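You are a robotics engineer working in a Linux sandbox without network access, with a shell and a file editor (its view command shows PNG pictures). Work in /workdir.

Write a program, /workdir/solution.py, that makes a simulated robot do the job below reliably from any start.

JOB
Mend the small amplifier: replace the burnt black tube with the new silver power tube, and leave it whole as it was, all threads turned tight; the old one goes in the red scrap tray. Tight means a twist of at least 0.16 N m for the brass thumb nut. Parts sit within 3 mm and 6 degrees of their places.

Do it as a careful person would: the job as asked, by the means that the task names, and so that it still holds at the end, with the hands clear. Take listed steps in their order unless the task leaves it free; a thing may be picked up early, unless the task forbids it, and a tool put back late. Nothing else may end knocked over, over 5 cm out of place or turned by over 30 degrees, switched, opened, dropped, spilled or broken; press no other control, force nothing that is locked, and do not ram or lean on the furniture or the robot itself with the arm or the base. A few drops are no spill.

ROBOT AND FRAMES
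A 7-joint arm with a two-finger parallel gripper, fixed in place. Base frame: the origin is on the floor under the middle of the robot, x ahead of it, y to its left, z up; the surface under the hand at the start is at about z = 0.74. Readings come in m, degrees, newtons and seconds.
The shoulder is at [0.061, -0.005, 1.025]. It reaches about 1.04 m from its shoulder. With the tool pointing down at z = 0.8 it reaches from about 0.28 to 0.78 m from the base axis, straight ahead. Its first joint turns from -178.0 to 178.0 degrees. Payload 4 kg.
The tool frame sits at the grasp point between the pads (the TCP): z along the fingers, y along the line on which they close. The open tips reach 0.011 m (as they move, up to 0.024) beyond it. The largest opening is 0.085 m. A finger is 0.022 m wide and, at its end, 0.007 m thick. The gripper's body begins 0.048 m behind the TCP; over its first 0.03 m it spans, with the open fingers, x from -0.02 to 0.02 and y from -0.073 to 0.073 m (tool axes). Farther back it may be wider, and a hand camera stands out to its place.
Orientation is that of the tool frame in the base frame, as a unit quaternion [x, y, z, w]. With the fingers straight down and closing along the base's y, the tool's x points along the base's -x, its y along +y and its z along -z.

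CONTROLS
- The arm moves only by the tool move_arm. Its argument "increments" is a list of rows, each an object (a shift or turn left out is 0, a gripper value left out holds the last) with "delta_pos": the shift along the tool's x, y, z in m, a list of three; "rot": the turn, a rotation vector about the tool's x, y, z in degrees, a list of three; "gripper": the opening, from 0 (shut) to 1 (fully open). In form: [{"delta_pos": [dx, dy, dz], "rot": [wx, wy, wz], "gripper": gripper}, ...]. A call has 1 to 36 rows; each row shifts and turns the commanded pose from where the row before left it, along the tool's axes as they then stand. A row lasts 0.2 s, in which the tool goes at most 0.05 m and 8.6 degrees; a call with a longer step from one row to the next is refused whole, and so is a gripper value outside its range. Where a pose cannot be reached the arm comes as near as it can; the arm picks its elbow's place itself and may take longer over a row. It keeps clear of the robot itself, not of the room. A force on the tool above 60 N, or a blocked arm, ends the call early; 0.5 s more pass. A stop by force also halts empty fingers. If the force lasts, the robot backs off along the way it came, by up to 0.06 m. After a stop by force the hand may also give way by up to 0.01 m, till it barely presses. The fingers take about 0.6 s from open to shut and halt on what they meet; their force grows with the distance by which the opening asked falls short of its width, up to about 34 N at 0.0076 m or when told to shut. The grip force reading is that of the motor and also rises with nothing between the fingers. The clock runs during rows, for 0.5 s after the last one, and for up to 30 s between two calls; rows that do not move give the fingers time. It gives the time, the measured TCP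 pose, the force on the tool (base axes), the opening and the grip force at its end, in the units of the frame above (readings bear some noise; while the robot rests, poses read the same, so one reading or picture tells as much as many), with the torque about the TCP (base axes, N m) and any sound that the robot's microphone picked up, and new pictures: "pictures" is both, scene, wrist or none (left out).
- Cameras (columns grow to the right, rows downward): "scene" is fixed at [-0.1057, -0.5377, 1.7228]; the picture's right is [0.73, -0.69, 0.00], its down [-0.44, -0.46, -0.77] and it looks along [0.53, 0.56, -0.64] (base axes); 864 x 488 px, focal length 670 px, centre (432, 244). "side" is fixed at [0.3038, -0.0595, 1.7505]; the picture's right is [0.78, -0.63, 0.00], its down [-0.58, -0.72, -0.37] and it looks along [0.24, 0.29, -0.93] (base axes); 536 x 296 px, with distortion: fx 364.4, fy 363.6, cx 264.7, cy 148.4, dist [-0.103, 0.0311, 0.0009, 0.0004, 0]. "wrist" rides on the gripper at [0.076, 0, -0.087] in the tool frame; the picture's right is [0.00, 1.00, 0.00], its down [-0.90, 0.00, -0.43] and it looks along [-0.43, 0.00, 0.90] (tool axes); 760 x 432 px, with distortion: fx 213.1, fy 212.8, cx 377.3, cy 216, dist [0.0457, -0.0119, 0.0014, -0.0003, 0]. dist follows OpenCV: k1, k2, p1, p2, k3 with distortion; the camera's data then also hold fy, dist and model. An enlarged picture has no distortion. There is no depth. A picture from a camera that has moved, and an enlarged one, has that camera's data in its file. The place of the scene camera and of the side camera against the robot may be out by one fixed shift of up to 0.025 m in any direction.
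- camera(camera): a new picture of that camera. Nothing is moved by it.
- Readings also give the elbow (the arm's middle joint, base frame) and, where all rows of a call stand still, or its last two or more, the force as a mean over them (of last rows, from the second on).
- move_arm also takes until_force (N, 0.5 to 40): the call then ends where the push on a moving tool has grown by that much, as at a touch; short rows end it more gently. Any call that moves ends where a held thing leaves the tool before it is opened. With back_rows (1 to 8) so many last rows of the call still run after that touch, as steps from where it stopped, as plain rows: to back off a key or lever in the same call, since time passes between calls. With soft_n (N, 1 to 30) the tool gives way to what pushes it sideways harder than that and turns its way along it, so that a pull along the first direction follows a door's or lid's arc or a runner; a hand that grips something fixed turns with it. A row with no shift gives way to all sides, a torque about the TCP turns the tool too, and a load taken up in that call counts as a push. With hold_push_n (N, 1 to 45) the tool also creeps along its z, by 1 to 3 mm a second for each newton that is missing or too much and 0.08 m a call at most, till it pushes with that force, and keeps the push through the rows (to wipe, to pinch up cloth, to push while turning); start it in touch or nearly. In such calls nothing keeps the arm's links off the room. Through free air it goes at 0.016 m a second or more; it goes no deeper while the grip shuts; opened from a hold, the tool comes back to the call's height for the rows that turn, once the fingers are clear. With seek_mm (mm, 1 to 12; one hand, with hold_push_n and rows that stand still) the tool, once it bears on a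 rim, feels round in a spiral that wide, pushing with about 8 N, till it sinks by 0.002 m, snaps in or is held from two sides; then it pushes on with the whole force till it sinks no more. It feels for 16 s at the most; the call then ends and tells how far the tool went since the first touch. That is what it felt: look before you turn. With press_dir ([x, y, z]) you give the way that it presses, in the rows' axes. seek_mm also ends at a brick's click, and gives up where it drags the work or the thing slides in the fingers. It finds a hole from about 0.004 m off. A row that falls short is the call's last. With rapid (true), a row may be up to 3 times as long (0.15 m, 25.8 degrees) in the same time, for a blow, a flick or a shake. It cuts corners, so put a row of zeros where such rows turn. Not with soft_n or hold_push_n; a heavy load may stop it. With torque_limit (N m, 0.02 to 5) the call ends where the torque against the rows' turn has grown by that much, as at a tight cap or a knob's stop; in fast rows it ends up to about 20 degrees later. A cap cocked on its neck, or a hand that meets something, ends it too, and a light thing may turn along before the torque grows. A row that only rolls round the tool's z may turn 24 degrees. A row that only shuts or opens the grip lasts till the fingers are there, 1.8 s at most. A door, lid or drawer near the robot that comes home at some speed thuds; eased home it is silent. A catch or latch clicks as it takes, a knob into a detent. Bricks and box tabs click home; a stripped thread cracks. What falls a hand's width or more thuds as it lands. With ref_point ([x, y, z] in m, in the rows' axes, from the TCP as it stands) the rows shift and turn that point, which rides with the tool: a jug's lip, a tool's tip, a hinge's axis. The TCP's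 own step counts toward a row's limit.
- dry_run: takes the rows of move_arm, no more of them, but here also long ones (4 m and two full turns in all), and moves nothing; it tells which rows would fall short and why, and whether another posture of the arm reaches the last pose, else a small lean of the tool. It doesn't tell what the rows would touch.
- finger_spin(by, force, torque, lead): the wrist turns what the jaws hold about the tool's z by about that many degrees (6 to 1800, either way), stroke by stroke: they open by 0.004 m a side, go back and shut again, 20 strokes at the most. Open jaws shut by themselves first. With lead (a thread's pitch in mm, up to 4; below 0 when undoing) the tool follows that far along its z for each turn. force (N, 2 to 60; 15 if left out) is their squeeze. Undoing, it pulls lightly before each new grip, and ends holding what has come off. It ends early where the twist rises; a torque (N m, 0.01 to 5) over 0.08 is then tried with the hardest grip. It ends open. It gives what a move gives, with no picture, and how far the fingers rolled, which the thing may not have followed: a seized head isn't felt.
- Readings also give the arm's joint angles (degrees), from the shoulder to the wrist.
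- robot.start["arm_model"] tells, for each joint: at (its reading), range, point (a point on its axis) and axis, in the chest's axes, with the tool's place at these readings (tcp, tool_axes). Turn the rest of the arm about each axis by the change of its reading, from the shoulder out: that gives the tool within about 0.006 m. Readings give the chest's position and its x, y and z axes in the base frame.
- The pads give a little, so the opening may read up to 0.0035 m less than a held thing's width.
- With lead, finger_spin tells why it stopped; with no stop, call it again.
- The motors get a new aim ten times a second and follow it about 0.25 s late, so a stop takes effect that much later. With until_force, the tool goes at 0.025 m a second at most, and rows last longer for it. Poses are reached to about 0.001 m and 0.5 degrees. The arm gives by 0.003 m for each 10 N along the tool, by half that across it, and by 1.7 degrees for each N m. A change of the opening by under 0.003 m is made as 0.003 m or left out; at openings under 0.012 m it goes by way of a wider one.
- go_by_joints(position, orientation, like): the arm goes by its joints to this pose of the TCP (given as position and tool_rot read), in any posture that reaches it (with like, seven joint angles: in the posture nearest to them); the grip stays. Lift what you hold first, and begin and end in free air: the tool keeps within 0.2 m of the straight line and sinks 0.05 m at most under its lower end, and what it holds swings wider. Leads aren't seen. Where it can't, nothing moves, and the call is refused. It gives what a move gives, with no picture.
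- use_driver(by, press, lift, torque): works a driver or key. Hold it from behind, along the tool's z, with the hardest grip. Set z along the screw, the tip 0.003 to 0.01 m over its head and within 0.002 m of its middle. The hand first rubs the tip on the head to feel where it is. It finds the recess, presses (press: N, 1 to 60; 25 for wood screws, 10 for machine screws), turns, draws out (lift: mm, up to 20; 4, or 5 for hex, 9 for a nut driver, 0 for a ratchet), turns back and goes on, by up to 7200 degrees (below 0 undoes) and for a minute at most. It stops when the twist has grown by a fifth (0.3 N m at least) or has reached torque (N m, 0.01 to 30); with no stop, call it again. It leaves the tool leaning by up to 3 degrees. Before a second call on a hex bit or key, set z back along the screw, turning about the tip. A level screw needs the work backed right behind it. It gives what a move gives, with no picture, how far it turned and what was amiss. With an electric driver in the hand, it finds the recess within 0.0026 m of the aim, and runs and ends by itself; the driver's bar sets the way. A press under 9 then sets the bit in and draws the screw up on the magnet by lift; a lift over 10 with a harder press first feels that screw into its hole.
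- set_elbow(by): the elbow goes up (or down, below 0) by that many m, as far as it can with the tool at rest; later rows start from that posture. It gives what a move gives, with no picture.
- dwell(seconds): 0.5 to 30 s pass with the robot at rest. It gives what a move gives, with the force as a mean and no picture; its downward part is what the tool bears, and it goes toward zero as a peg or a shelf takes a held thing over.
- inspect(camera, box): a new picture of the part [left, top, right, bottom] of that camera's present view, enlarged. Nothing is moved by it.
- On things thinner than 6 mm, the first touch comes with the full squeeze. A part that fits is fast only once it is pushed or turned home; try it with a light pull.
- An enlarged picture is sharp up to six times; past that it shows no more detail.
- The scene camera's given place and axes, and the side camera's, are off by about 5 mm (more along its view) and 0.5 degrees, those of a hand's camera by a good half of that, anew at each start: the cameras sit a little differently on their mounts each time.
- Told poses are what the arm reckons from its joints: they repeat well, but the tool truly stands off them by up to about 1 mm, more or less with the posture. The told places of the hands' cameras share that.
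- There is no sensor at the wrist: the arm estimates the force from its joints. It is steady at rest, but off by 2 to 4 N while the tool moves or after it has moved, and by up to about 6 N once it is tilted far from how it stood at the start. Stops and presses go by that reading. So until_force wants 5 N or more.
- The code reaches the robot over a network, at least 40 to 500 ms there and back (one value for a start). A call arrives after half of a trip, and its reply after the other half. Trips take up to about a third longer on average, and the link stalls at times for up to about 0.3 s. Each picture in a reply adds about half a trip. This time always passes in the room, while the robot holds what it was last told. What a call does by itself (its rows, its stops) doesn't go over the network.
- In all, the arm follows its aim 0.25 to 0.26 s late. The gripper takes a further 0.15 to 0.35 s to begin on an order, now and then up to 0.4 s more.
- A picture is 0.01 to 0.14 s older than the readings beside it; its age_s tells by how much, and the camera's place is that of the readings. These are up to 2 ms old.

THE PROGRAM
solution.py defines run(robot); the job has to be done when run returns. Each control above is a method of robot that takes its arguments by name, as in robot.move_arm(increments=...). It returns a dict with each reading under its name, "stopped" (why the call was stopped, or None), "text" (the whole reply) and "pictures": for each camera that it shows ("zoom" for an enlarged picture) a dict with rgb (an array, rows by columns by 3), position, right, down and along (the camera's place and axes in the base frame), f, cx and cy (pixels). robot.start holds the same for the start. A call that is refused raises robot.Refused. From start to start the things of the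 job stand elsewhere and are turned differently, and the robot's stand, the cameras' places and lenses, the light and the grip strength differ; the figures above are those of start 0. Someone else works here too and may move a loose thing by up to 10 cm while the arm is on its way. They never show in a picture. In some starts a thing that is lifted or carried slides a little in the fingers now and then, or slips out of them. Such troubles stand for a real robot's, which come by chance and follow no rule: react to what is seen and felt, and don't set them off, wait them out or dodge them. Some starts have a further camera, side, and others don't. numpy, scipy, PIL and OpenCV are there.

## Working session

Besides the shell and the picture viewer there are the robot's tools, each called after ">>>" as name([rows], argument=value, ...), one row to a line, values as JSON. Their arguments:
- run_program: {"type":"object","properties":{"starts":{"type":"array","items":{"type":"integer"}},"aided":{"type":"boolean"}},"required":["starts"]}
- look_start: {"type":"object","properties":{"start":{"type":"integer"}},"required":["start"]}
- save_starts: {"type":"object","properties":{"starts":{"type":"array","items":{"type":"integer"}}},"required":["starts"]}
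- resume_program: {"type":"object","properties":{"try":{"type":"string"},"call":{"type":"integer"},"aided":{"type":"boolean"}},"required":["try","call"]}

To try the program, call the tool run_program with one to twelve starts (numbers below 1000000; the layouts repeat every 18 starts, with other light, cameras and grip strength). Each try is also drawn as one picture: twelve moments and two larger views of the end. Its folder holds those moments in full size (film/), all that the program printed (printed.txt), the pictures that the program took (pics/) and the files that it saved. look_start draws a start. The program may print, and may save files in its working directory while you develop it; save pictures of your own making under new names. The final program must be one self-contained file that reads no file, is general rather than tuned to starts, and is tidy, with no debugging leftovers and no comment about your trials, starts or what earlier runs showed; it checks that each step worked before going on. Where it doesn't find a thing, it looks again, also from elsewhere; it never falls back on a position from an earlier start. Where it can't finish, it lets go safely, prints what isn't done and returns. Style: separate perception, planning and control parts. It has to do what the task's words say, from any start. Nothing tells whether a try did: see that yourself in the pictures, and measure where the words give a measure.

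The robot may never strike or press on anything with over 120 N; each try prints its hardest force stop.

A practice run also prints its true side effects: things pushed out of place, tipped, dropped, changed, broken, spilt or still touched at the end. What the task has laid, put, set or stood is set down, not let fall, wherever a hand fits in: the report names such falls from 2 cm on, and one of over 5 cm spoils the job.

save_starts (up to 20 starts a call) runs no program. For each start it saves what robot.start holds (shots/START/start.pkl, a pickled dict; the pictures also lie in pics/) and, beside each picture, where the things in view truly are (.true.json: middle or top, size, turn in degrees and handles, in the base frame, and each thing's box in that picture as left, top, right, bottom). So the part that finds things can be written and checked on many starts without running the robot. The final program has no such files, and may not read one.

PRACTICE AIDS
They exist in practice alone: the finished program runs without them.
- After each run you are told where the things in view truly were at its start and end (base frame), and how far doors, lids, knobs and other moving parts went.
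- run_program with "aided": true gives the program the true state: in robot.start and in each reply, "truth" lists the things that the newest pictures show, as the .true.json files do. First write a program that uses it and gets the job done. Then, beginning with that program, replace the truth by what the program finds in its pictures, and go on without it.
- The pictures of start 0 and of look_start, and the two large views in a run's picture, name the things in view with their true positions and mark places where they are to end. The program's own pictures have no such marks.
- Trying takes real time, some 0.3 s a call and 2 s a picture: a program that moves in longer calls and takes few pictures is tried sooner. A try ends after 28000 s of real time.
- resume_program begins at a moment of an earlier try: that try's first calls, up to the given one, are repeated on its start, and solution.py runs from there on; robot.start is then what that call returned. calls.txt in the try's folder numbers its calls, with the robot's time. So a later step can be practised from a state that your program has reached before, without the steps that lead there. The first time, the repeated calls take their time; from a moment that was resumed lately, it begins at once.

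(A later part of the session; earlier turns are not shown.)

```bash
cd /workdir && cat src/30_planning.py
```

```text
# ======================================================================================
# Planning
# ======================================================================================

class Thing:
    """A loose thing. pose is None while its place is unknown; width is what the fingers read on it."""

    def __init__(self, name, shape, width=None):
        self.name, self.shape, self.width = name, shape, width
        self.pose = self.last_pose = None
        self.skin = shape.skin()

    def widest_opening(self, grasp):
        """How far the fingers can open in a grasp: where the keeper bar is taken lengthwise, one stands in a hole."""
        return self.width + 0.008 if self.shape is KEEPER and abs(grasp[0, 1]) > 0.7 else FULL_OPENING


class Kinematics:
    """The arm with its elbow up."""

    def __init__(self, start):
        model = start['arm_model']
        self.zero, self.limits = np.array(model['at']), np.array(model['range'])
        self.points, self.axes = np.array(model['point']), np.array(model['axis'])
        self.tool = pose_of(model['tcp'], Rotation.from_matrix(np.array(model['tool_axes']).T).as_matrix())
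        self.chest = pose_of(start['chest position'], np.array(start['chest axes']).T)
        self.shoulder = spot(self.chest, *self.points[0, :2], self.points[1, 2])
        self.wrist = np.linalg.norm(self.points[5] - self.tool[:3, 3])
        self.upper, self.fore = np.linalg.norm(np.diff(self.points[[1, 3, 5]], axis=0), axis=1)

    def forward(self, joints):
        pose, points, axes = self.chest, [], []
        for point, axis, angle in zip(self.points, self.axes, np.radians(joints - self.zero)):
            points.append(spot(pose, *point))
            axes.append(pose[:3, :3] @ axis)
            turn = cv2.Rodrigues(axis * angle)[0]
            pose = pose @ pose_of(point - turn @ point, turn)
        return pose @ self.tool, np.array(points), np.array(axes)

    def bearing(self, point):
        return np.degrees(np.arctan2(*(point - self.shoulder)[1::-1]))

    def heading(self, pose, roll=0.0):
        """A pose's heading, unwrapped so that the last joint is as near to roll as can be."""
        middle = self.bearing(pose[:3, 3]) - 180.0 + roll
        return middle + wrap(stance_of(pose)[0] - middle)

    def slack(self, pose):
        """How much farther the wrist could be from the shoulder."""
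        return self.upper + self.fore - np.linalg.norm(spot(pose, 0, 0, -self.wrist) - self.shoulder)

    def bend(self, pose):
        """The angle between the forearm and the tool."""
        line = spot(pose, 0, 0, -self.wrist) - self.shoulder
        length, level = np.linalg.norm(line), np.linalg.norm(line[:2])
        cosine = (self.fore ** 2 + length ** 2 - self.upper ** 2) / (2 * self.fore * length)
        dip = np.arccos(min(cosine, 1)) - np.arctan2(line[2], level)
        return np.degrees(np.arccos(np.r_[line[:2] / level * np.cos(dip), -np.sin(dip)] @ pose[:3, 2]))

    def within_span(self, pose, spare=0.0):
        return self.slack(pose) > 0.01 + 0.003 * spare and self.bend(pose) < self.limits[5, 1] - 6 - spare

    def solve(self, pose, spare=0.0):
        """Joint angles for a pose, or None if it is out of easy reach; spare is more room for the wrist's joints."""
        if not self.within_span(pose):
            return None
        bearing = self.bearing(spot(pose, 0, 0, -self.wrist))
        joints = np.array([bearing, 35, 0, 75, 0, 70, 180 + self.heading(pose) - bearing])
        for _ in range(40):
            reached, points, axes = self.forward(joints)
            turn = cv2.Rodrigues(pose[:3, :3] @ reached[:3, :3].T)[0].ravel()
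            error = np.r_[pose[:3, 3] - reached[:3, 3], 0.3 * turn]
            jacobian = np.vstack([np.cross(axes, reached[:3, 3] - points).T, 0.3 * axes.T])[:, [0, 1, 3, 4, 5, 6]]
            change = np.linalg.solve(jacobian.T @ jacobian + 1e-5 * np.eye(6), jacobian.T @ error)
            joints += np.insert(np.degrees(change) * min(1.0, 0.4 / (np.abs(change).max() + 1e-9)), 2, 0.0)
            if np.linalg.norm(error) < 2e-4:
                room = np.minimum(joints - self.limits[:, 0], self.limits[:, 1] - joints)
                return joints if (room > (5, 5, 5, 5, 20 + spare, 5, 20 + spare)).all() else None
        return None


@functools.lru_cache(maxsize=64)
def hand_skin(opening):
    front, back = hand_parts(opening)
    return np.vstack([prism(*part, 0.007) for part in front] + [prism(*part, 0.02) for part in back])


class Block(NamedTuple):
    """An upright obstacle in the amplifier's frame. Its outline lies by radius around a rectangle."""
    middle: np.ndarray
    axes: np.ndarray
    half: np.ndarray
    radius: float
    top: float

    def distance(self, points):
        beyond = np.abs((points[:, :2] - self.middle) @ self.axes) - self.half
        return np.linalg.norm(np.maximum(beyond, 0), axis=1) - self.radius


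def block(x, y, top, radius=0.0):
    return Block(np.array([np.mean(x), np.mean(y)]), np.eye(2), np.array([np.ptp(x), np.ptp(y)]) / 2, radius, top)


def plane(top):
    return block((-2, 2), (-2, 2), top)


GROUND = [block(BOARD_X, BOARD_Y, 0.0), plane(-BOARD_THICKNESS)]
CHASSIS = ([block((-0.046, 0.105), (-0.115, 0.115), CHASSIS_TOP), block((-0.061, -0.04), (-0.02, 0.07), 0.038),
            block((0.058, 0.1), (-0.014, 0.102), 0.107), block((0.05, 0.06), (0.035, 0.095), 0.098),
            block((0.058, 0.1), (-0.094, -0.036), 0.097), block((0.05, 0.06), (-0.087, -0.043), 0.09)]
           + [block((0, 0), (y, y), top, radius)
              for y in (-STUD_Y, STUD_Y) for radius, top in ((0.005, 0.128), (0.003, STUD_TOP))])
# Room left for the bottles, the tool tray and the leaning card beyond the board's edges.
SURROUNDINGS = ([block((-0.16, 0.2), (0.275, 0.45), 0.1), block((-0.5, 0.5), (0.45, 0.8), 0.5),
                 block((-0.18, 0.3), (-0.7, -0.318), 0.024)]
                + [block((0.17 + 0.55 * z, 0.5), (-0.25, 0.21), z + 0.03) for z in np.arange(0, 0.27, 0.03)])
LANES = block((-0.06, 0.06), (-0.3, 0.3), 0.2)      # where the hand leans to pull a tube: no place for the cage
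PARKING = [block((-0.155, -0.105), (0.095, 0.245), 0.104),      # kept free for the cage
           block((-0.055, 0.0), (0.04, 0.175), 0.058)]          # and for the keeper bar
LOW_THINGS = plane(0.032)                           # the hand crosses above whatever may lie on the board


class Layout:
    """The amplifier's frame and the loose things, as a height map for the hand and its load."""

    def __init__(self, kinematics):
        self.kinematics, self.amplifier, self.things = kinematics, None, []

    def at(self, x, y, z, yaw=0.0, pitch=0.0):
        return self.amplifier @ frame((x, y, z), yaw, pitch)

    def tool_at(self, x, y, z, heading, lean=0.0):
        return self.amplifier @ tool_pose((x, y, z), heading, lean)

    def local(self, pose):
        return np.linalg.inv(self.amplifier) @ pose

    # ---- the height map ----

    def block_of(self, thing):
        pose = self.local(thing.pose)
        points, upright = carry(pose, corners(*thing.shape.bounds)), abs(pose[2, 0]) > 0.7
        if upright or not thing.shape.period:
            return Block(pose[:2, 3], np.eye(2), np.zeros(2), thing.shape.bounds[1][1], points[:, 2].max())
        axes = frame(yaw=yaw_of(pose))[:2, :2]
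        half = np.ptp(points[:, :2] @ axes, axis=0) / 2
        return Block(points[:, :2].mean(axis=0), axes, half, 0.0, points[:, 2].max())

    def blocks(self, without=None):
        placed = [thing for thing in self.things if thing.pose is not None and thing is not without]
        return CHASSIS + SURROUNDINGS + [self.block_of(thing) for thing in placed]

    def walls(self, tray):
        solid = self.block_of(tray)
        return [solid._replace(middle=solid.middle + solid.axes @ (side * (solid.half - 0.0015)),
                               half=np.where(side, 0.0015, solid.half))
                for side in np.vstack([np.eye(2), -np.eye(2)])]

    def lift(self, pose, points, margin, blocks, floor=-1.0):
        """How far points that ride with a pose have to rise to be clear of all blocks by a margin (0 if they are).

        Blocks that end below floor need no margin above them.
        """
        points = carry(self.local(pose), points)
        points, lift = points[points[:, 2].argsort()], 0.0
        for obstacle in blocks:
            top = obstacle.top + (margin if obstacle.top > floor else 0.0)
            low = points[:np.searchsorted(points[:, 2], top - lift)]
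            over = obstacle.distance(low) <= margin
            if over.any():
                lift = top - low[over.argmax(), 2]
        return lift

    def underside(self, thing, pose):
        """A level just above the lowest point of a thing."""
        return carry(self.local(pose), thing.skin)[:, 2].min() + 0.003

    def rests(self, thing, pose):
        """Whether a thing could lie like this, on something and within nothing else."""
        local = self.local(pose)
        spine = carry(local, np.linspace(*thing.shape.bounds, 7)[1:-1] * (1, 0, 0))
        obstacles = GROUND + self.blocks(without=thing)
        level = max(obstacle.top for obstacle in obstacles if obstacle.distance(spine).min() <= 0)
        return abs(local[2, 3] - thing.shape.rest - level) < BOARD_THICKNESS + 0.002

    def may_roll_off(self, pose):
        """Whether a short roll would take a lying tube over the board's edge."""
        return not self.on_board(carry(pose, corners((0.0, -0.03, 0.0), (0.055, 0.03, 0.0))))

    def on_board(self, points, margin=0.0):
        points, (low, high) = carry(self.local(np.eye(4)), points)[:, :2], np.transpose([BOARD_X, BOARD_Y])
        return bool((points > low + margin).all() and (points < high - margin).all())

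    def in_view(self, eye, thing, pose):
        """Whether nothing that is known hides a thing."""
        ray = np.linspace(spot(pose, *np.mean(thing.shape.bounds, axis=0)[:2], 0.004), eye, 80)
        return not self.lift(np.eye(4), ray, 0.0, self.blocks(without=thing))

    def settled(self, tube, pose):
        """How a tube lies at a spot on the board or over its edge: with its weight as low as can be."""
        middle, poses = spot(pose, TUBE_MIDDLE, 0, 0), []
        ground = [obstacle for obstacle in GROUND + CHASSIS if obstacle.top < self.local(pose)[2, 3]]
        for pitch in np.arange(-10, 10.1, 0.5):
            sunk = frame((*middle[:2], BENCH_LEVEL), yaw_of(pose), pitch)
            poses.append(raised(sunk, self.lift(sunk @ frame((-TUBE_MIDDLE, 0, 0)), tube.skin, 0.0, ground)))
        return min(poses, key=lambda lying: lying[2, 3]) @ frame((-TUBE_MIDDLE, 0, 0))

    # ---- ways ----

    def path(self, start, roll, end, points, margin):
        """Poses from start to end: straight up, across at the least safe height, straight down.

        roll is the last joint's angle at the start. The hand stands upright for a wide turn.
        """
        stances = [(self.kinematics.heading(start, roll), stance_of(start)[1]),
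                   (self.kinematics.heading(end), stance_of(end)[1])]
        (first, _), (last, _) = stances
        if abs(last - first) > 45:
            stances[1:1] = [(first + np.sign(last - first) * 15, 0.0), (last - np.sign(last - first) * 15, 0.0)]
        turned = np.r_[0, np.cumsum(np.linalg.norm(np.diff(stances, axis=0), axis=1) + 1e-6)]
        count = int(max(np.linalg.norm((end - start)[:2, 3]) / 0.015, turned[-1] / 7)) + 1
        poses = [tool_pose((1 - share) * start[:3, 3] + share * end[:3, 3],
                           *(np.interp(share * turned[-1], turned, angles) for angles in zip(*stances)))
                 for share in np.linspace(0, 1, count + 1)]
        poses[0], poses[-1] = start, end
        for _ in range(3):
            poses = self.arched(poses, points, margin)
            if all(self.kinematics.within_span(pose) for pose in poses[1:-1]):
                break
            poses[1:-1] = [self.within_reach(pose) for pose in poses[1:-1]]
        return [*poses, end]

    def arched(self, poses, points, margin):
        """Poses raised into one smooth arch that clears all blocks."""
        blocks = self.blocks() + [LOW_THINGS]
        needed = np.pad([pose[2, 3] + self.lift(pose, points, margin, blocks) for pose in poses], 2, mode='edge')
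        needed = np.max([needed[k:k + len(poses)] for k in range(5)], axis=0)
        heights = np.minimum(np.maximum.accumulate(needed), np.maximum.accumulate(needed[::-1])[::-1])
        ramp = 0.012 * np.arange(len(poses))
        for order in (slice(None), slice(None, None, -1)):
            heights[order] = np.maximum.accumulate(heights[order] + ramp) - ramp
        return [raised(pose, height - pose[2, 3]) for pose, height in zip(poses, heights)]

    def within_reach(self, pose):
        """A pose drawn toward the robot as far as needed."""
        inward = -pose[:3, 3] * (1, 1, 0) / np.linalg.norm(pose[:2, 3])
        nearer = (shifted(pose, inward * distance) for distance in np.arange(0, 0.4, 0.004))
        return next((near for near in nearer if self.kinematics.within_span(near, 1.0)), pose)

    # ---- grasps and places ----

    def fits(self, tool, opening, margin, blocks, floor=-1.0, spare=0.0):
        """Whether the hand can come down to a pose from above."""
        return (self.kinematics.within_span(raised(tool, 0.03))
                and not self.lift(tool, hand_skin(round(opening, 3)), margin, blocks, floor)
                and self.kinematics.solve(tool, spare) is not None)

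    def has_room(self, thing, grasp, opening, margin=0.0):
        if opening > thing.widest_opening(grasp):
            return False
        blocks = GROUND + self.blocks(without=thing)
        return self.fits(thing.pose @ grasp, opening, margin, blocks, self.underside(thing, thing.pose))

    def grasp(self, thing, grasps):
        """The first of some grasps that has room and the opening for it; twice None if none has."""
        for spare, margin in ((0.016, 0.004), (0.011, 0.002), (0.007, 0.001)):
            for grasp in grasps:
                if self.has_room(thing, grasp, thing.width + spare, margin):
                    return grasp, thing.width + spare
        return None, None

    def is_free(self, thing, pose, grasps, margin):
        """Whether there is room at a pose for a thing and for the hand in each of some grasps."""
        floor = self.underside(thing, pose)
        obstacles = self.blocks(without=thing) + PARKING * (thing.shape is TUBE)
        blocks = [obstacle for obstacle in obstacles if obstacle.top > floor]
        return (not self.lift(pose, thing.skin, margin, blocks + [LANES] * (thing.shape is CAGE))
                and all(self.fits(pose @ grasp, thing.width + 0.02, 0.7 * margin, blocks, spare=2000 * margin)
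                        for grasp in grasps))

    def board_place(self, thing, grasps, wish, yaws):
        """A free place on the board, as near as can be to a wished (x, y); or None."""
        spots = itertools.product(*(np.arange(low + 0.03, high, 0.02) for low, high in (BOARD_X, BOARD_Y)))
        options = [(np.hypot(x - wish[0], y - wish[1]) + 0.01 * rank - 30 * margin, x, y, yaw, margin)
                   for x, y in spots for rank, yaw in enumerate(yaws) for margin in (0.013, 0.006)]
        for _, x, y, yaw, margin in sorted(options):
            pose = self.at(x, y, thing.shape.rest, yaw)
            if thing.shape is TUBE and self.may_roll_off(pose):
                continue
            if self.on_board(carry(pose, thing.skin), 0.008) and self.is_free(thing, pose, grasps, margin):
                return pose
        return None

    def ledge_place(self, keeper, grip, side):
        """The keeper bar on a front corner of the chassis, with the end that is held over the edge; or None."""
        grasp = np.linalg.inv(grip)
        for yaw in (-90, 90):
            pose = self.at(-0.028, side * 0.105, CHASSIS_TOP + KEEPER.rest, yaw - 10 * side)
            if side * self.local(pose @ grasp)[1, 3] > 0.13 and self.is_free(keeper, pose, [grasp], 0.004):
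                return pose
        return None

    def socket_place(self, tube, grip, side):
        """A tube's pose in a socket, turned so that the leaning hand has room and is well within reach."""
        blocks, opening, best = self.blocks(without=tube), tube.width + SOCKET_SPARE, []
        for swing in range(-25, 26, 5):
            pose = self.at(0, side * SOCKET_Y, SOCKET_TOP, swing - 90 * side, -90)
            tool = pose @ np.linalg.inv(grip)
            margin = next((m for m in (0.005, 0.003, 0.001) if self.fits(tool, opening, m, blocks)), None)
            if margin and self.kinematics.within_span(raised(tool, 0.11)):
                stretch = max(0.05 - self.kinematics.slack(tool), 0)
                best.append((abs(swing) - 4000 * margin + 1000 * stretch, swing, pose))
        if not best:
            raise Trouble('the hand has no room at the socket')
        return min(best)[2]

    def tray_place(self, tube, grip, tray):
        """A pose for the held tube on the tray's floor, as nearly level and lengthwise as the hand allows."""
        blocks, walls, opening = self.blocks(without=tray), self.walls(tray), round(tube.width + TRAY_SPARE, 3)
        floor = tray.pose[2, 3] - TRAY.rest + TRAY_FLOOR
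        options = itertools.product((0, 180), range(-32, 33, 8), range(-24, 17, 8),
                                    (0, -0.005, 0.005), (0, -0.006, 0.006))
        options = sorted(options, key=lambda o: abs(o[1]) + 1.5 * abs(o[2] + 4) + 1000 * (abs(o[3]) + abs(o[4])))
        for margin in (0.008, 0.003):
            for end, swing, tilt, along, across in options:
                middle = tray.pose @ frame((along, across, 0), end + swing, tilt)
                pose = middle @ frame(((SPIGOT - TUBE_LENGTH) / 2, 0, 0))
                pose = raised(pose, floor - carry(pose, tube.skin)[:, 2].min())
                tool = pose @ np.linalg.inv(grip)
                if (self.kinematics.within_span(tool) and not self.lift(pose, tube.skin, margin / 2, walls)
                        and not self.lift(tool, hand_skin(opening), margin / 8, walls)
                        and self.fits(tool, opening, margin, blocks)):
                    return pose
        raise Trouble('the hand does not fit into the scrap tray')


def on_tube(along, heading, lean, depth):
    """A tube between the finger tips, its axis by depth beyond the TCP."""
    return tool_pose((along, 0, 0), heading, lean) @ frame((0, 0, -depth))


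def tube_grasps(*places):
    return [on_tube(along, heading, lean, depth) for depth in (0.012, 0.017) for lean in (0, 15, -15, 30, -30)
            for along in places for heading in (0, 180)]


def pinch(along, heading, depth, lean=0.0):
    """A flat thing between the fingers, their tips by depth below its top."""
    return tool_pose((along, 0, -depth), heading, lean) @ frame((0, 0, -0.024))


def on_keeper(side):
    """The keeper bar deep between the fingers, by its end on one side of the amplifier."""
    return pinch(-side * 0.032, 90 - 90 * side, 0.019)


# Grasps are tool poses in the thing's frame, the best first.
NUT_GRASP_HEIGHT = 0.0145
KEEPER_GRASPS = [on_keeper(1), on_keeper(-1), pinch(0, 0, 0.007), pinch(0, 180, 0.007)]     # in these it can be fitted
GRASPS = {NUT: [tool_pose((0, 0, NUT_GRASP_HEIGHT - 0.001), heading)
                for heading in (0, 180, -90, 90, -45, 45, -135, 135)],
          CAGE: [pinch(0, heading, 0.024) for heading in (0, 180)],
          KEEPER: KEEPER_GRASPS + [pinch(along * end, heading, depth) for depth in (0.019, 0.007)
                                   for along in (0.016, 0.032, 0.048) for end in (1, -1) for heading in (0, 180)],
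          TUBE: tube_grasps(0.032, 0.044, 0.02)}
AWKWARD_GRASPS = {KEEPER: [pinch(0.057 * end, heading, 0.007) for end in (1, -1) for heading in (0, 180)]
                  + [pinch(0.051 * end, heading, depth, lean) for depth, lean in ((0.007, 0), (0.005, 12), (0.005, -12))
                     for end in (1, -1) for heading in (90, -90)],
                  TUBE: tube_grasps(0.052, 0.008, 0.058, 0.001)}
SOCKET_GRASP = on_tube(TUBE_GRIP, 0, 35, 0.016)     # clears the stud when the tube stands in its socket
SOCKET_SPARE, TRAY_SPARE = 0.011, 0.005             # how much wider than a tube the fingers open there
```

```bash
cd /workdir && cat src/50_job.py
```

```text
# ======================================================================================
# The job: looking about
# ======================================================================================

ATTEMPTS = 4
WIDE_BERTH, NARROW_BERTH = 0.014, 0.006     # how far the hand and its load keep off things on their way
# Views are x, y, z, heading and lean of the tool in the amplifier's frame.
OVERVIEWS = [(-0.04, -0.01, 0.31, -180), (-0.08, -0.17, 0.24, -180), (-0.08, 0.15, 0.24, -180),
             (-0.12, -0.05, 0.27, -90), (-0.12, 0.05, 0.27, -270)]
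TOP_VIEWS = [(0, 0, 0.26, -180), (0, 0, 0.2, -180), (0, 0, 0.2, -270), (0, 0, 0.245, -270, -40),
             (0, 0, 0.26, -90), (0, 0, 0.245, -90, -40), (0, 0, 0.2, -90)]


class Survey:
    """Keeps track of the things, and takes the hand camera to where it sees them."""

    def __init__(self, robot):
        self.robot, self.arm = robot, Arm(robot)
        self.camera, self.layout = Camera(robot, self.arm), Layout(Kinematics(robot.start))
        self.first_picture = self.camera.picture(robot.start['pictures']['wrist'])
        self.nuts = {1: Thing('left nut', NUT, 0.0235), -1: Thing('right nut', NUT, 0.0235)}
        self.tubes = {1: Thing('left tube', TUBE, 0.0295), -1: Thing('right tube', TUBE, 0.0295)}
        self.cage, self.keeper = Thing('cage', CAGE, 0.048), Thing('keeper bar', KEEPER, 0.0335)
        self.new_tube = Thing('silver tube', TUBE, 0.0295)
        self.tray, self.stand = Thing('scrap tray', TRAY), Thing('stand', STAND)
        self.layout.things = [*self.nuts.values(), *self.tubes.values(), self.cage, self.keeper,
                              self.new_tube, self.tray, self.stand]
        self.mounted = set()            # the things that sit on their studs or in their sockets
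        self.held = self.grip = None    # the thing in the fingers, and its pose in the tool frame
        self.burnt_side = None          # 1 for the left, -1 for the right

    def seat(self, thing):
        """The pose of a part in its place on the amplifier."""
        for side in (1, -1):
            if thing is self.nuts[side]:
                return self.layout.at(0, side * STUD_Y, NUT_TOP)
            if thing is self.tubes[side]:
                return self.layout.at(0, side * SOCKET_Y, SOCKET_TOP, -90 * side, -90)
        return self.layout.at(0, 0, CAGE_TOP if thing is self.cage else KEEPER_TOP, -90)

    def enter_parts(self):
        self.mounted = {*self.nuts.values(), *self.tubes.values(), self.cage, self.keeper}
        for thing in self.mounted:
            thing.pose = self.seat(thing)

    def lose(self, thing, last_pose):
        """Note that a thing is no longer where it was."""
        thing.pose, thing.last_pose = None, last_pose
        self.mounted.discard(thing)

    def bulk(self, opening=None):
        """Points on the hand and its load, in the tool frame."""
        points = [hand_skin(round(width, 3)) for width in (self.arm.opening, opening) if width is not None]
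        return np.vstack(points + ([carry(self.grip, self.held.skin)] if self.held else []))

    def travel(self, target, opening=None, berth=WIDE_BERTH):
        """Take the hand and its load over everything to a target."""
        self.arm.raise_elbow()
        self.arm.aim = self.arm.pose
        path = self.layout.path(self.arm.pose, self.arm.joints[6], target, self.bulk(opening), berth)
        self.arm.move(path[:1] + ([] if opening is None else [opening]) + path[1:], pace=0.022 if self.held else 0.035)

    def view_from(self, *view):
        opening = None if self.held else FULL_OPENING
        target = self.layout.within_reach(self.layout.tool_at(*view))
        lift = self.layout.lift(target, self.bulk(opening), NARROW_BERTH, self.layout.blocks())
        self.travel(raised(target, lift), opening)

    def view_over(self, thing):
        x, y, z = self.layout.local(thing.pose)[:3, 3]
        self.view_from(x - 0.03, y, z + 0.09, -180)

    def find_amplifier(self):
        """Look down from near the robot, first where the first pictures suggest, until the nuts show."""
        pictures = self.robot.start['pictures']
        guess = find_board([Picture(data) for name, data in pictures.items() if name != 'wrist'] + [self.first_picture])
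        first = np.clip(np.degrees(np.arctan2(guess[1, 3], guess[0, 3])), -50, 50)
        for bearing in (first, first / 3, -45, 0, 35):
            ahead = frame((0, 0, BOARD_LEVEL), bearing)
            lookout = ahead @ tool_pose((0.47, 0, 0.37), -180, 32)
            self.arm.go_by_joints(lookout, self.layout.kinematics.solve(lookout))
            rough, _ = find_around(self.camera.wide(), LID, [ahead @ frame((0.6, 0, 0))], 0.25)
            lid, score = find_near(self.camera.of(LID, rough, 0.04), LID, rough)
            if score > LID.likely:
                away = lid[:3, 0] @ lid[:3, 3] > 0
                self.layout.amplifier = frame((*lid[:2, 3], BOARD_LEVEL), yaw_of(lid) + (0 if away else 180))
                self.enter_parts()
                return
        raise Trouble('the amplifier was not found')

    def measure_amplifier(self):
        """See the nuts from all sides, which tells both the amplifier's place and the camera's."""
        sightings, miss = [], np.inf
        for view in TOP_VIEWS:
            self.view_from(*view)
            lid = self.layout.at(0, 0, NUT_TOP)
            picture = self.camera.of(LID, lid, 0.004)
            lid, _ = find_near(picture, LID, lid, 0.01, (0.01, 0.01, 0.005, 0, 0, 5))
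            for side in (1, -1):
                nut, score = find_near(picture, NUT, lid @ frame((0, side * STUD_Y, 0)), 0.002, AFLOAT)
                if score > LIKELY:
                    sightings.append((picture, (0, side * STUD_Y, NUT_TOP), picture.project(nut[:3, 3])))
            if len(sightings) >= 2:
                rough = raised(lid, BOARD_LEVEL - lid[2, 3])
                self.camera.mount, self.layout.amplifier, miss = calibrate(sightings, self.camera.told_mount, rough)
        if len(sightings) < 8 or miss > 0.001:
            raise Trouble('the nuts were not seen well enough')
        self.enter_parts()

    def past_load(self, picture):
        """A picture without the held thing and what it hides."""
        if self.held:
            picture.hide(carry(self.arm.pose @ self.grip, self.held.skin))
        return picture

    def fit_lying(self, picture, thing, pose):
        """The pose of a thing that lies near a guess, and its likeness."""
        aslant = thing.shape is KEEPER and pose[2, 2] < 0.99
        pose, score = find_near(picture, thing.shape, pose, 0.012, ASKEW if aslant else LYING)
        if thing.shape is KEEPER and not aslant and thing not in self.mounted:
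            propped, propped_score = find_propped(picture, KEEPER, pose)
            if propped[2, 2] < 0.99 and propped_score > score + 0.06:
                return propped, propped_score
        if thing.shape is TUBE:
            pose, score = find_near(picture, TUBE, self.layout.settled(thing, pose))
            tone = glass_tone(picture, pose)
            is_the_other = tone < 0.9 if thing is self.new_tube else tone > 1.35
            score *= not is_the_other
        return pose, score

    def pick_out(self, picture, thing):
        """The likeliest pose of a loose thing in an overview, and its likeness."""
        def allowed(pose):
            return self.layout.rests(thing, pose) and self.layout.in_view(picture.pose[:3, 3], thing, pose)

        for twin in self.layout.things:
            if twin is not thing and twin.shape is thing.shape and twin.pose is not None:
                picture.hide(carry(twin.pose, twin.skin))
        grounds = [self.layout.at(x, y, 0) for x in (-0.13, 0.07) for y in (-0.22, -0.01, 0.2)]
        if thing.shape in (NUT, KEEPER, TUBE):
            grounds.append(self.layout.at(0.03, 0, CHASSIS_TOP))
        if thing.shape is NUT and self.cage.pose is not None:
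            grounds.append(self.cage.pose)
        pose, score = find_around(picture, thing.shape, grounds, 0.11, allowed)
        if score > LIKELY and thing.shape in (KEEPER, TUBE):
            return self.fit_lying(picture, thing, pose)
        return pose, score

    def search(self, things):
        """Look over the whole board, from further places as long as a thing has not shown clearly."""
        scores = {thing: thing.shape.likely for thing in things}
        for thing in things:
            thing.pose = None
        for view in OVERVIEWS:
            self.view_from(*view)
            board = carry(self.layout.amplifier, corners(*np.transpose([BOARD_X, BOARD_Y, (0, 0)])))
            picture = self.past_load(self.camera.close(board, 0.05))
            for thing in things:
                pose, score = self.pick_out(picture, thing) if scores[thing] < SURE else (None, 0.0)
                if score > scores[thing]:
                    thing.pose, scores[thing] = pose, score
            if min(scores.values()) >= SURE:
                break
        for thing in things:
            if thing.pose is None and thing is not self.stand:
                raise Trouble(f'the {thing.name} was not found')
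            before = thing.last_pose
            if thing.shape.period == 180 and before is not None and thing.pose[:3, 0] @ before[:3, 0] < 0:
                thing.pose = thing.pose @ frame(yaw=180)

    def locate(self, thing):
        """Find a lost thing. A part may have dropped back onto the studs or into its socket."""
        if thing is self.held or thing.pose is not None:
            return
        if thing in (self.cage, self.keeper, *self.tubes.values()):
            side = next((side for side, tube in self.tubes.items() if tube is thing), 0)
            self.view_from(0, side * 0.105, 0.185, side * 90 - 180)
            seat = self.seat(thing)
            pose, score = find_perched(self.camera.of(thing.shape, seat, 0.025), thing.shape, seat)
            if score > LIKELY:
                thing.pose = pose
                self.mounted.add(thing)
                return
        self.search([thing])

    def confirm(self, thing):
        """Look again at a thing below the hand. True if it is still where it was thought to be."""
        before = thing.pose
        pose, score = self.fit_lying(self.past_load(self.camera.of(thing.shape, before, 0.018)), thing, before)
        if score > thing.shape.likely:
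            thing.pose = pose
            return np.linalg.norm(pose[:3, 3] - before[:3, 3]) < 0.005
        if thing not in self.mounted:
            self.lose(thing, before)
        return thing in self.mounted

    def find_stud(self, side):
        """The tip of a stud, as seen from where the hand is; its reckoned place if it does not show."""
        expected = self.layout.at(0, side * STUD_Y, STUD_TOP)
        pose, score = find_near(self.camera.of(STUD, expected), STUD, expected, 0.003, (0.002, 0.002, 0.0002, 0, 0, 0))
        return pose[:3, 3] if score > FAINT else expected[:3, 3]

    def measure_studs(self, heading):
        """Look at the studs past the held part, and set the amplifier's frame by them."""
        self.view_from(-0.075, 0.055 * np.sin(np.radians(heading)), STUD_TOP + 0.04 + self.held.shape.rest, heading)
        left, right = self.find_stud(1), self.find_stud(-1)
        if abs(np.linalg.norm(left - right) - 2 * STUD_Y) < 0.001:
            middle = np.r_[(left + right)[:2] / 2, self.layout.amplifier[2, 3]]
            self.layout.amplifier = frame(middle, np.degrees(np.arctan2(*(left - right)[1::-1])) - 90)

    def find_burnt_tube(self):
        for view in TOP_VIEWS[1:]:
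            self.view_from(*view)
            picture = self.camera.close(np.vstack([carry(tube.pose, tube.skin) for tube in self.tubes.values()]))
            brightness = {side: dome_brightness(picture, tube.pose) for side, tube in self.tubes.items()}
            side = min(brightness, key=brightness.get)
            if brightness[-side] + 5 > 2 * (brightness[side] + 5):
                self.burnt_side, self.tubes[side].name = side, 'black tube'
                return
        raise Trouble('neither tube looks burnt')

    def tray_is_filled(self):
        self.locate(self.tray)
        self.view_over(self.tray)
        return covered_share(self.camera.of(TRAY, self.tray.pose), self.tray.pose) > 0.12

    def fingers_are_on(self, thing):
        return abs(self.arm.opening - thing.width) < 0.004

    def check_grip(self):
        """Measure how the held thing sits in the fingers, and give its pose."""
        thing, expected = self.held, self.arm.pose @ self.grip
        if not self.fingers_are_on(thing):
            raise Trouble(f'the {thing.name} is not in the fingers')
        pose, score = find_in_fingers(self.camera.of(thing.shape, expected, 0.014), thing.shape, expected)
        if score > FAINT:
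            self.grip = np.linalg.inv(self.arm.pose) @ pose
        return self.arm.pose @ self.grip


# ======================================================================================
# The job: taking, setting down and fitting
# ======================================================================================

HOVER = 0.04            # over a grasp, with the finger tips above the thing
PROBES = [(0, 0), (0, 0), (1, 0), (-1, 0), (0, 1), (0, -1), (1, 1), (-1, -1), (1, -1), (-1, 1), (2, 0), (-2, 0)]


class Handling(Survey):
    """Moves single things."""

    def tool_for(self, pose):
        return pose @ np.linalg.inv(self.grip)

    def hold(self, thing):
        self.held, thing.pose = thing, None
        self.mounted.discard(thing)

    def let_go(self, pose, spare=0.014):
        self.arm.release(min(self.held.width + spare, self.held.widest_opening(np.linalg.inv(self.grip))))
        self.held.pose, self.held = pose, None

    def reach_for(self, thing, grasps, berth):
        """Hover over a thing, following it if it has been moved. Gives the grasp, or None if none has room."""
        for _ in range(ATTEMPTS + 1):
            self.locate(thing)
            grasp, opening = self.layout.grasp(thing, grasps)
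            if grasp is None:
                return None
            self.travel(raised(thing.pose @ grasp, HOVER), opening, berth)
            self.arm.raise_elbow()
            if self.confirm(thing) and self.layout.has_room(thing, grasp, opening):
                return grasp
        raise Trouble(f'the {thing.name} does not stay in one place')

    def close_on(self, thing, grasp, height=HOVER):
        """Come down from a height over a grasp and shut the fingers."""
        target = thing.pose @ grasp
        self.arm.correct(raised(target, height - 0.006))
        self.arm.correct(raised(target, height - 0.008), 0.4)
        if self.arm.feel(0.008 - height, 9, 0.005):
            raise Trouble(f'the fingers met something over the {thing.name}')
        self.arm.correct(target, 0.4)
        error = step_between(target, self.arm.pose) * (1, 0, 1, 0, 1, 0)
        self.arm.shut()
        if not self.fingers_are_on(thing):
< truncated lines 288-379 >
...it has been lifted."""
        gripping = self.arm.aim
        fast = self.arm.feel(0.008, 7, 0.001)
        if fast:
            self.arm.move([gripping])
        return fast


# ======================================================================================
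# The job: its steps
# ======================================================================================

STROKE = 220.0                      # one turn of the wrist on a nut
ADVANCE = PITCH * STROKE / 360      # and the nut's way in it
TIGHT = 0.27                        # N m asked for, with room for the wrist's rough reading
LAST_TURN = 36.0                    # of the hand on a tight nut; its pads slip before the thread suffers
PUSH_HOME = 26                      # N on a tube


class Job(Handling):

    # ---- the nuts ----

    def rise(self, nut):
        return nut.pose[2, 3] - self.seat(nut)[2, 3]

    def over_stud(self, stud, height, roll):
        """The tool around a stud, its finger tips by height over their lowest; roll counts from the wrist's middle."""
        position = np.r_[stud[:2], self.layout.amplifier[2, 3] + NUT_TOP + NUT_GRASP_HEIGHT + height]
        return tool_pose(position, self.layout.kinematics.bearing(position) - 180 + roll)

    def come_to_nut(self, nut, roll):
        target = self.over_stud(nut.pose[:3, 3], 0.0, roll)
        self.travel(raised(target, 0.025), nut.width + 0.012)
        self.arm.correct(raised(target, 0.018))
        if self.arm.feel(-0.018, 9, 0.005):
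            raise Trouble(f'the fingers met something over the {nut.name}')
        self.arm.correct(target)

    def wind(self, nut, height, roll):
        """Open around a nut and roll the wrist back."""
        kinematics, target = self.layout.kinematics, self.over_stud(nut.pose[:3, 3], height, roll)
        self.arm.release(nut.width + 0.01)
        turn = kinematics.heading(target, roll) - kinematics.heading(self.arm.pose, self.arm.joints[6])
        shares = np.linspace(0, 1, int(abs(turn) / 23) + 2)[1:]
        self.arm.move([self.arm.aim @ frame(yaw=-turn * share) for share in shares], turn=23.5)
        self.arm.correct(target, 0.7)

    def grip_nut(self, nut):
        self.arm.shut()
        if not self.fingers_are_on(nut):
            self.arm.release(nut.width + 0.01)
            self.lose(nut, nut.pose)
            raise Trouble(f'the {nut.name} is not on its stud')

    def stroke(self, nut, way):
        """Wind the wrist back, grip and turn the nut: way is 1 to undo it, -1 to do it up."""
        self.wind(nut, ADVANCE * (0.5 - way / 2), -way * STROKE / 2)
        turn = [self.over_stud(nut.pose[:3, 3], ADVANCE * (0.5 + way * share), way * STROKE * share)
                for share in np.linspace(-0.4, 0.5, 10)]
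        self.grip_nut(nut)
        self.arm.move(turn, turn=23.5)
        nut.pose = raised(nut.pose, way * ADVANCE)

    def comes_off(self, nut):
        """Pull lightly at a nut after a stroke, and keep it in hand if it is free."""
        depth = self.arm.pose[2, 3] - nut.pose[2, 3]
        if self.is_fast():
            return False
        self.grip = np.linalg.inv(tool_pose((0, 0, depth), 0))
        self.hold(nut)
        return True

    def unscrew(self, nut):
        self.come_to_nut(nut, -STROKE / 2)
        while self.rise(nut) < STUD_TOP - CAGE_TOP:
            self.stroke(nut, 1)
            if self.rise(nut) > THREAD and self.comes_off(nut):
                return
        raise Trouble(f'the {nut.name} does not come off')

    def on_cage(self, side):
        """Where a nut lies while it is off."""
        return self.cage.pose @ frame((-side * 0.028, 0, NUT.rest))

    def remove_nut(self, side):
        nut = self.nuts[side]
        if nut in self.mounted:
            self.unscrew(nut)
        self.take(nut)
        self.lay(self.on_cage(side), height=0.016, berth=NARROW_BERTH)

    def start_nut(self, side):
        """Set a nut on its stud and turn it until it has taken the thread."""
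        nut, entry = self.nuts[side], STUD_TOP - CAGE_TOP
        hand = self.over_stud(self.seat(nut)[:3, 3], HOVER, STROKE / 2)
        self.travel(hand, None if self.held else nut.width + 0.016)
        pose = frame(np.r_[self.find_stud(side)[:2], self.seat(nut)[2, 3]], stance_of(hand)[0])
        self.take(nut, berth=NARROW_BERTH)
        self.travel(raised(self.tool_for(pose), entry + 0.008), berth=NARROW_BERTH)
        self.engage(pose, entry, np.array([(0, 0, -NUT.rest)]))
        self.arm.feel(-0.005, 5, 0.001)
        around = np.linalg.inv(pose) @ self.arm.aim
        self.arm.move([pose @ frame((0, 0, -ADVANCE * share), -STROKE * share) @ around
                       for share in np.linspace(0, 1, 30)[1:]])
        if self.check_grip()[2, 3] > pose[2, 3] + THREAD + 0.002:
            raise Trouble(f'the {nut.name} did not go over its stud')
        self.let_go(raised(pose, THREAD - ADVANCE), 0.01)
        self.mounted.add(nut)
        for _ in range(2):
            self.stroke(nut, -1)
        if self.comes_off(nut):
            raise Trouble(f'the {nut.name} did not take the thread')

    def screw_down(self, nut):
        """Turn the nut below the hand until it is tight, and see that it has come down onto the cage."""
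        while self.rise(nut) > ADVANCE:
            self.stroke(nut, -1)
        for _ in range(ATTEMPTS):
            self.wind(nut, ADVANCE, 90)
            if self.arm.spin_tight(TIGHT):
                break
        else:
            raise Trouble(f'the {nut.name} does not get tight')
        self.arm.move([nut.width + 0.016, raised(self.arm.aim, 0.03)])
        pose, score = find_near(self.camera.of(NUT, nut.pose), NUT, raised(nut.pose, -self.rise(nut)), 0.004, AFLOAT)
        if score > NUT.likely and pose[2, 3] > self.seat(nut)[2, 3] + 0.0035:
            nut.pose = pose
            self.unscrew(nut)
            raise Trouble(f'the {nut.name} bound before it was down')

    def firm_up(self, nut):
        """Give a tight nut a short turn with the hardest grip, which does not rely on the wrist's reading."""
        self.come_to_nut(nut, LAST_TURN / 2)
        self.grip_nut(nut)
        self.arm.move([self.arm.aim @ frame(yaw=LAST_TURN)], turn=4.0)
        self.arm.release(nut.width + 0.012)
        self.arm.move([raised(self.arm.aim, 0.03)])

    def fasten_nut(self, side):
        nut = self.nuts[side]
        if nut in self.mounted:
            self.come_to_nut(nut, STROKE / 2)
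        else:
            self.start_nut(side)
        self.screw_down(nut)
        self.firm_up(nut)

    # ---- the cage and the keeper bar ----

    def take_cage(self):
        self.take(self.cage)
        for nut in self.nuts.values():
            nut.pose = None

    def enter_nuts(self):
        for side, nut in self.nuts.items():
            nut.pose = self.on_cage(side)

    def remove_cage(self):
        self.take_cage()
        self.park((-0.13, 0.17), (-90, 0, 180, 90))
        self.enter_nuts()

    def lay_keeper(self):
        side = -self.burnt_side
        ledge = self.layout.ledge_place(self.keeper, self.grip, side)
        if ledge is None:
            self.park((0.0, side * 0.23), next_grasps=KEEPER_GRASPS[2:])
        else:
            self.lay(ledge)

    def remove_keeper(self):
        self.take(self.keeper, [on_keeper(-self.burnt_side)])
        self.lay_keeper()

    def refit(self, thing, plate):
        """Put the held part back over the studs; plate is the thickness of its top."""
        self.measure_studs(stance_of(self.layout.local(self.tool_for(self.seat(thing))))[0])
        pose = self.seat(thing)
        proud = STUD_TOP - self.layout.local(pose)[2, 3]
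        clear, entry = proud + thing.shape.rest + 0.008, proud + plate
        self.travel(raised(self.tool_for(pose), clear + 0.008))
        self.check_grip()
        self.arm.correct(raised(self.tool_for(pose), clear))
        if self.arm.feel(entry + 0.007 - clear, 8, 0.005):
            raise Trouble(f'the {thing.name} met something on its way down')
        self.engage(pose, entry, np.array([(x, 0, 0) for x in (-STUD_Y, STUD_Y)]))
        self.arm.feel(-entry - 0.002, 9, 0.002)
        if np.abs(carry(self.check_grip(), thing.skin) - carry(pose, thing.skin))[:, 2].max() > 0.003:
            raise Trouble(f'the {thing.name} did not come down to its seat')
        self.let_go(pose)
        self.mounted.add(thing)

    def refit_keeper(self):
        self.take_by(self.keeper, KEEPER_GRASPS, self.lay_keeper)
        self.refit(self.keeper, KEEPER.rest)

    def refit_cage(self):
        self.take_cage()
        self.refit(self.cage, 0.002)
        self.enter_nuts()

    # ---- the tubes ----

    def pull_tube(self, tube):
        tube.pose = self.layout.socket_place(tube, np.linalg.inv(SOCKET_GRASP), self.burnt_side)
        self.travel(raised(tube.pose @ SOCKET_GRASP, 0.075), tube.width + SOCKET_SPARE)
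        self.arm.raise_elbow()
        self.close_on(tube, SOCKET_GRASP, 0.075)
        self.draw_up(tube, SPIGOT + 0.012, 35)
        if 'pop' not in self.arm.heard and self.is_fast():
            self.arm.release(tube.width + SOCKET_SPARE)
            raise Trouble(f'the {tube.name} did not leave its socket')
        self.hold(tube)

    def scrap_tube(self):
        tube = self.tubes[self.burnt_side]
        if tube not in (self.held, *self.mounted) and self.tray_is_filled():
            return
        self.locate(tube)
        if tube in self.mounted:
            self.pull_tube(tube)
        self.take(tube)
        for _ in range(ATTEMPTS):
            self.locate(self.tray)
            self.travel(raised(self.tool_for(self.layout.tray_place(tube, self.grip, self.tray)), 0.075))
            if self.confirm(self.tray):
                break
        else:
            raise Trouble('the scrap tray does not stay in one place')
        self.check_grip()
        self.set_down(self.layout.tray_place(tube, self.grip, self.tray), TRAY_SPARE, 0.035)
        if not self.tray_is_filled():
            tube.pose = None
            raise Trouble(f'the {tube.name} is not in the scrap tray')

    def lay_new_tube(self):
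        yaws = (180, -135, 135, -150, 150, -120, 120, -90, 90, -45, 45, 0)
        self.park((-0.09, -0.12), yaws, [SOCKET_GRASP, GRASPS[TUBE][0]])

    def secure_new_tube(self):
        """Move the silver tube if it lies so near the edge that the work could shake it off."""
        tube = self.new_tube
        self.locate(tube)
        grasps = [SOCKET_GRASP, *GRASPS[TUBE]]
        if self.held is tube or (self.layout.may_roll_off(tube.pose) and self.take_if_room(tube, grasps)):
            self.lay_new_tube()

    def push_home(self, tube, pose):
        """Sink the held tube into the socket below it, feeling for the hole if need be, until it snaps in."""
        def on_rim():
            return (self.arm.pose @ self.grip)[2, 3] > pose[2, 3] + 0.6 * SPIGOT

        self.arm.feel(-SPIGOT - 0.013, 6)
        if on_rim():
            self.arm.seek(PUSH_HOME)
        if on_rim():
            raise Trouble(f'the {tube.name} did not find its socket')
        if 'snap' not in self.arm.heard:
            self.arm.feel(-0.025, PUSH_HOME, 0.001)
        if 'snap' not in self.arm.heard:
            self.arm.move([self.arm.pose])
            if not self.is_fast():
                raise Trouble(f'the {tube.name} did not go home')

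    def fit_tube(self):
        tube, side = self.new_tube, self.burnt_side
        self.tubes[side] = tube
        self.locate(tube)
        if tube in self.mounted:
            self.pull_tube(tube)
        else:
            self.take_by(tube, [SOCKET_GRASP], self.lay_new_tube)
        self.travel(raised(self.tool_for(self.layout.socket_place(tube, self.grip, side)), 0.11))
        self.arm.raise_elbow()
        self.check_grip()
        pose = self.layout.socket_place(tube, self.grip, side)
        self.arm.correct(raised(self.tool_for(pose), 0.11))
        if self.arm.feel(SPIGOT + 0.017 - 0.11, 8, 0.005):
            raise Trouble(f'the {tube.name} met something over its socket')
        self.arm.home_in(raised(self.tool_for(pose), SPIGOT + 0.01), carry(self.grip, np.array([(-SPIGOT, 0, 0)])))
        self.push_home(tube, pose)
        self.let_go(pose, SOCKET_SPARE)
        self.mounted.add(tube)

    # ---- the whole ----

    def withdraw(self):
        self.view_from(-0.1, 0, 0.3, -180)

    def steps(self):
        return [('find the amplifier', self.find_amplifier),
                ('measure the amplifier', self.measure_amplifier),
                ('find the tray and the silver tube', lambda: self.search([self.tray, self.stand, self.new_tube])),
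                ('keep the silver tube from rolling off', self.secure_new_tube),
                ('take off the left nut', lambda: self.remove_nut(1)),
                ('take off the right nut', lambda: self.remove_nut(-1)),
                ('take off the cage', self.remove_cage),
                ('tell the burnt tube', self.find_burnt_tube),
                ('take off the keeper bar', self.remove_keeper),
                ('put the black tube in the scrap tray', self.scrap_tube),
                ('fit the silver tube', self.fit_tube),
                ('put back the keeper bar', self.refit_keeper),
                ('put back the cage', self.refit_cage),
                ('tighten the right nut', lambda: self.fasten_nut(-1)),
                ('tighten the left nut', lambda: self.fasten_nut(1)),
                ('withdraw', self.withdraw)]

    def recover(self):
        """Let things come to rest, let go of one that is not being carried, and note one that has left the fingers."""
        self.arm.rest()
        if self.arm.is_shut and not self.held:
            self.arm.release(self.arm.opening + 0.01)
        if self.held and not self.fingers_are_on(self.held):
            self.lose(self.held, self.arm.pose @ self.grip)
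            self.held = None

    def attempt(self, title, step):
        for _ in range(ATTEMPTS + 2):
            try:
                step()
                return True
            except (Trouble, self.robot.Refused) as trouble:
                print(f'{title}: {trouble}')
                self.recover()
        return False

    def stand_back(self):
        """Lay down what is held, on the board or else on whatever is below, and take the hand away."""
        if self.held and not self.attempt('lay down what is held', lambda: self.held and self.park((-0.11, 0.0))):
            self.arm.feel(-0.3, 6, 0.005)
            self.let_go(self.arm.pose @ self.grip)
        if self.layout.amplifier is not None:
            self.attempt('withdraw', self.withdraw)

    def run(self):
        steps = self.steps()
        for index, (title, step) in enumerate(steps):
            if not self.attempt(title, step):
                self.stand_back()
                print('Not done: ' + '; '.join(title for title, _ in steps[index:]))
                return
        print('The amplifier is mended.')


def run(robot):
    Job(robot).run()
```

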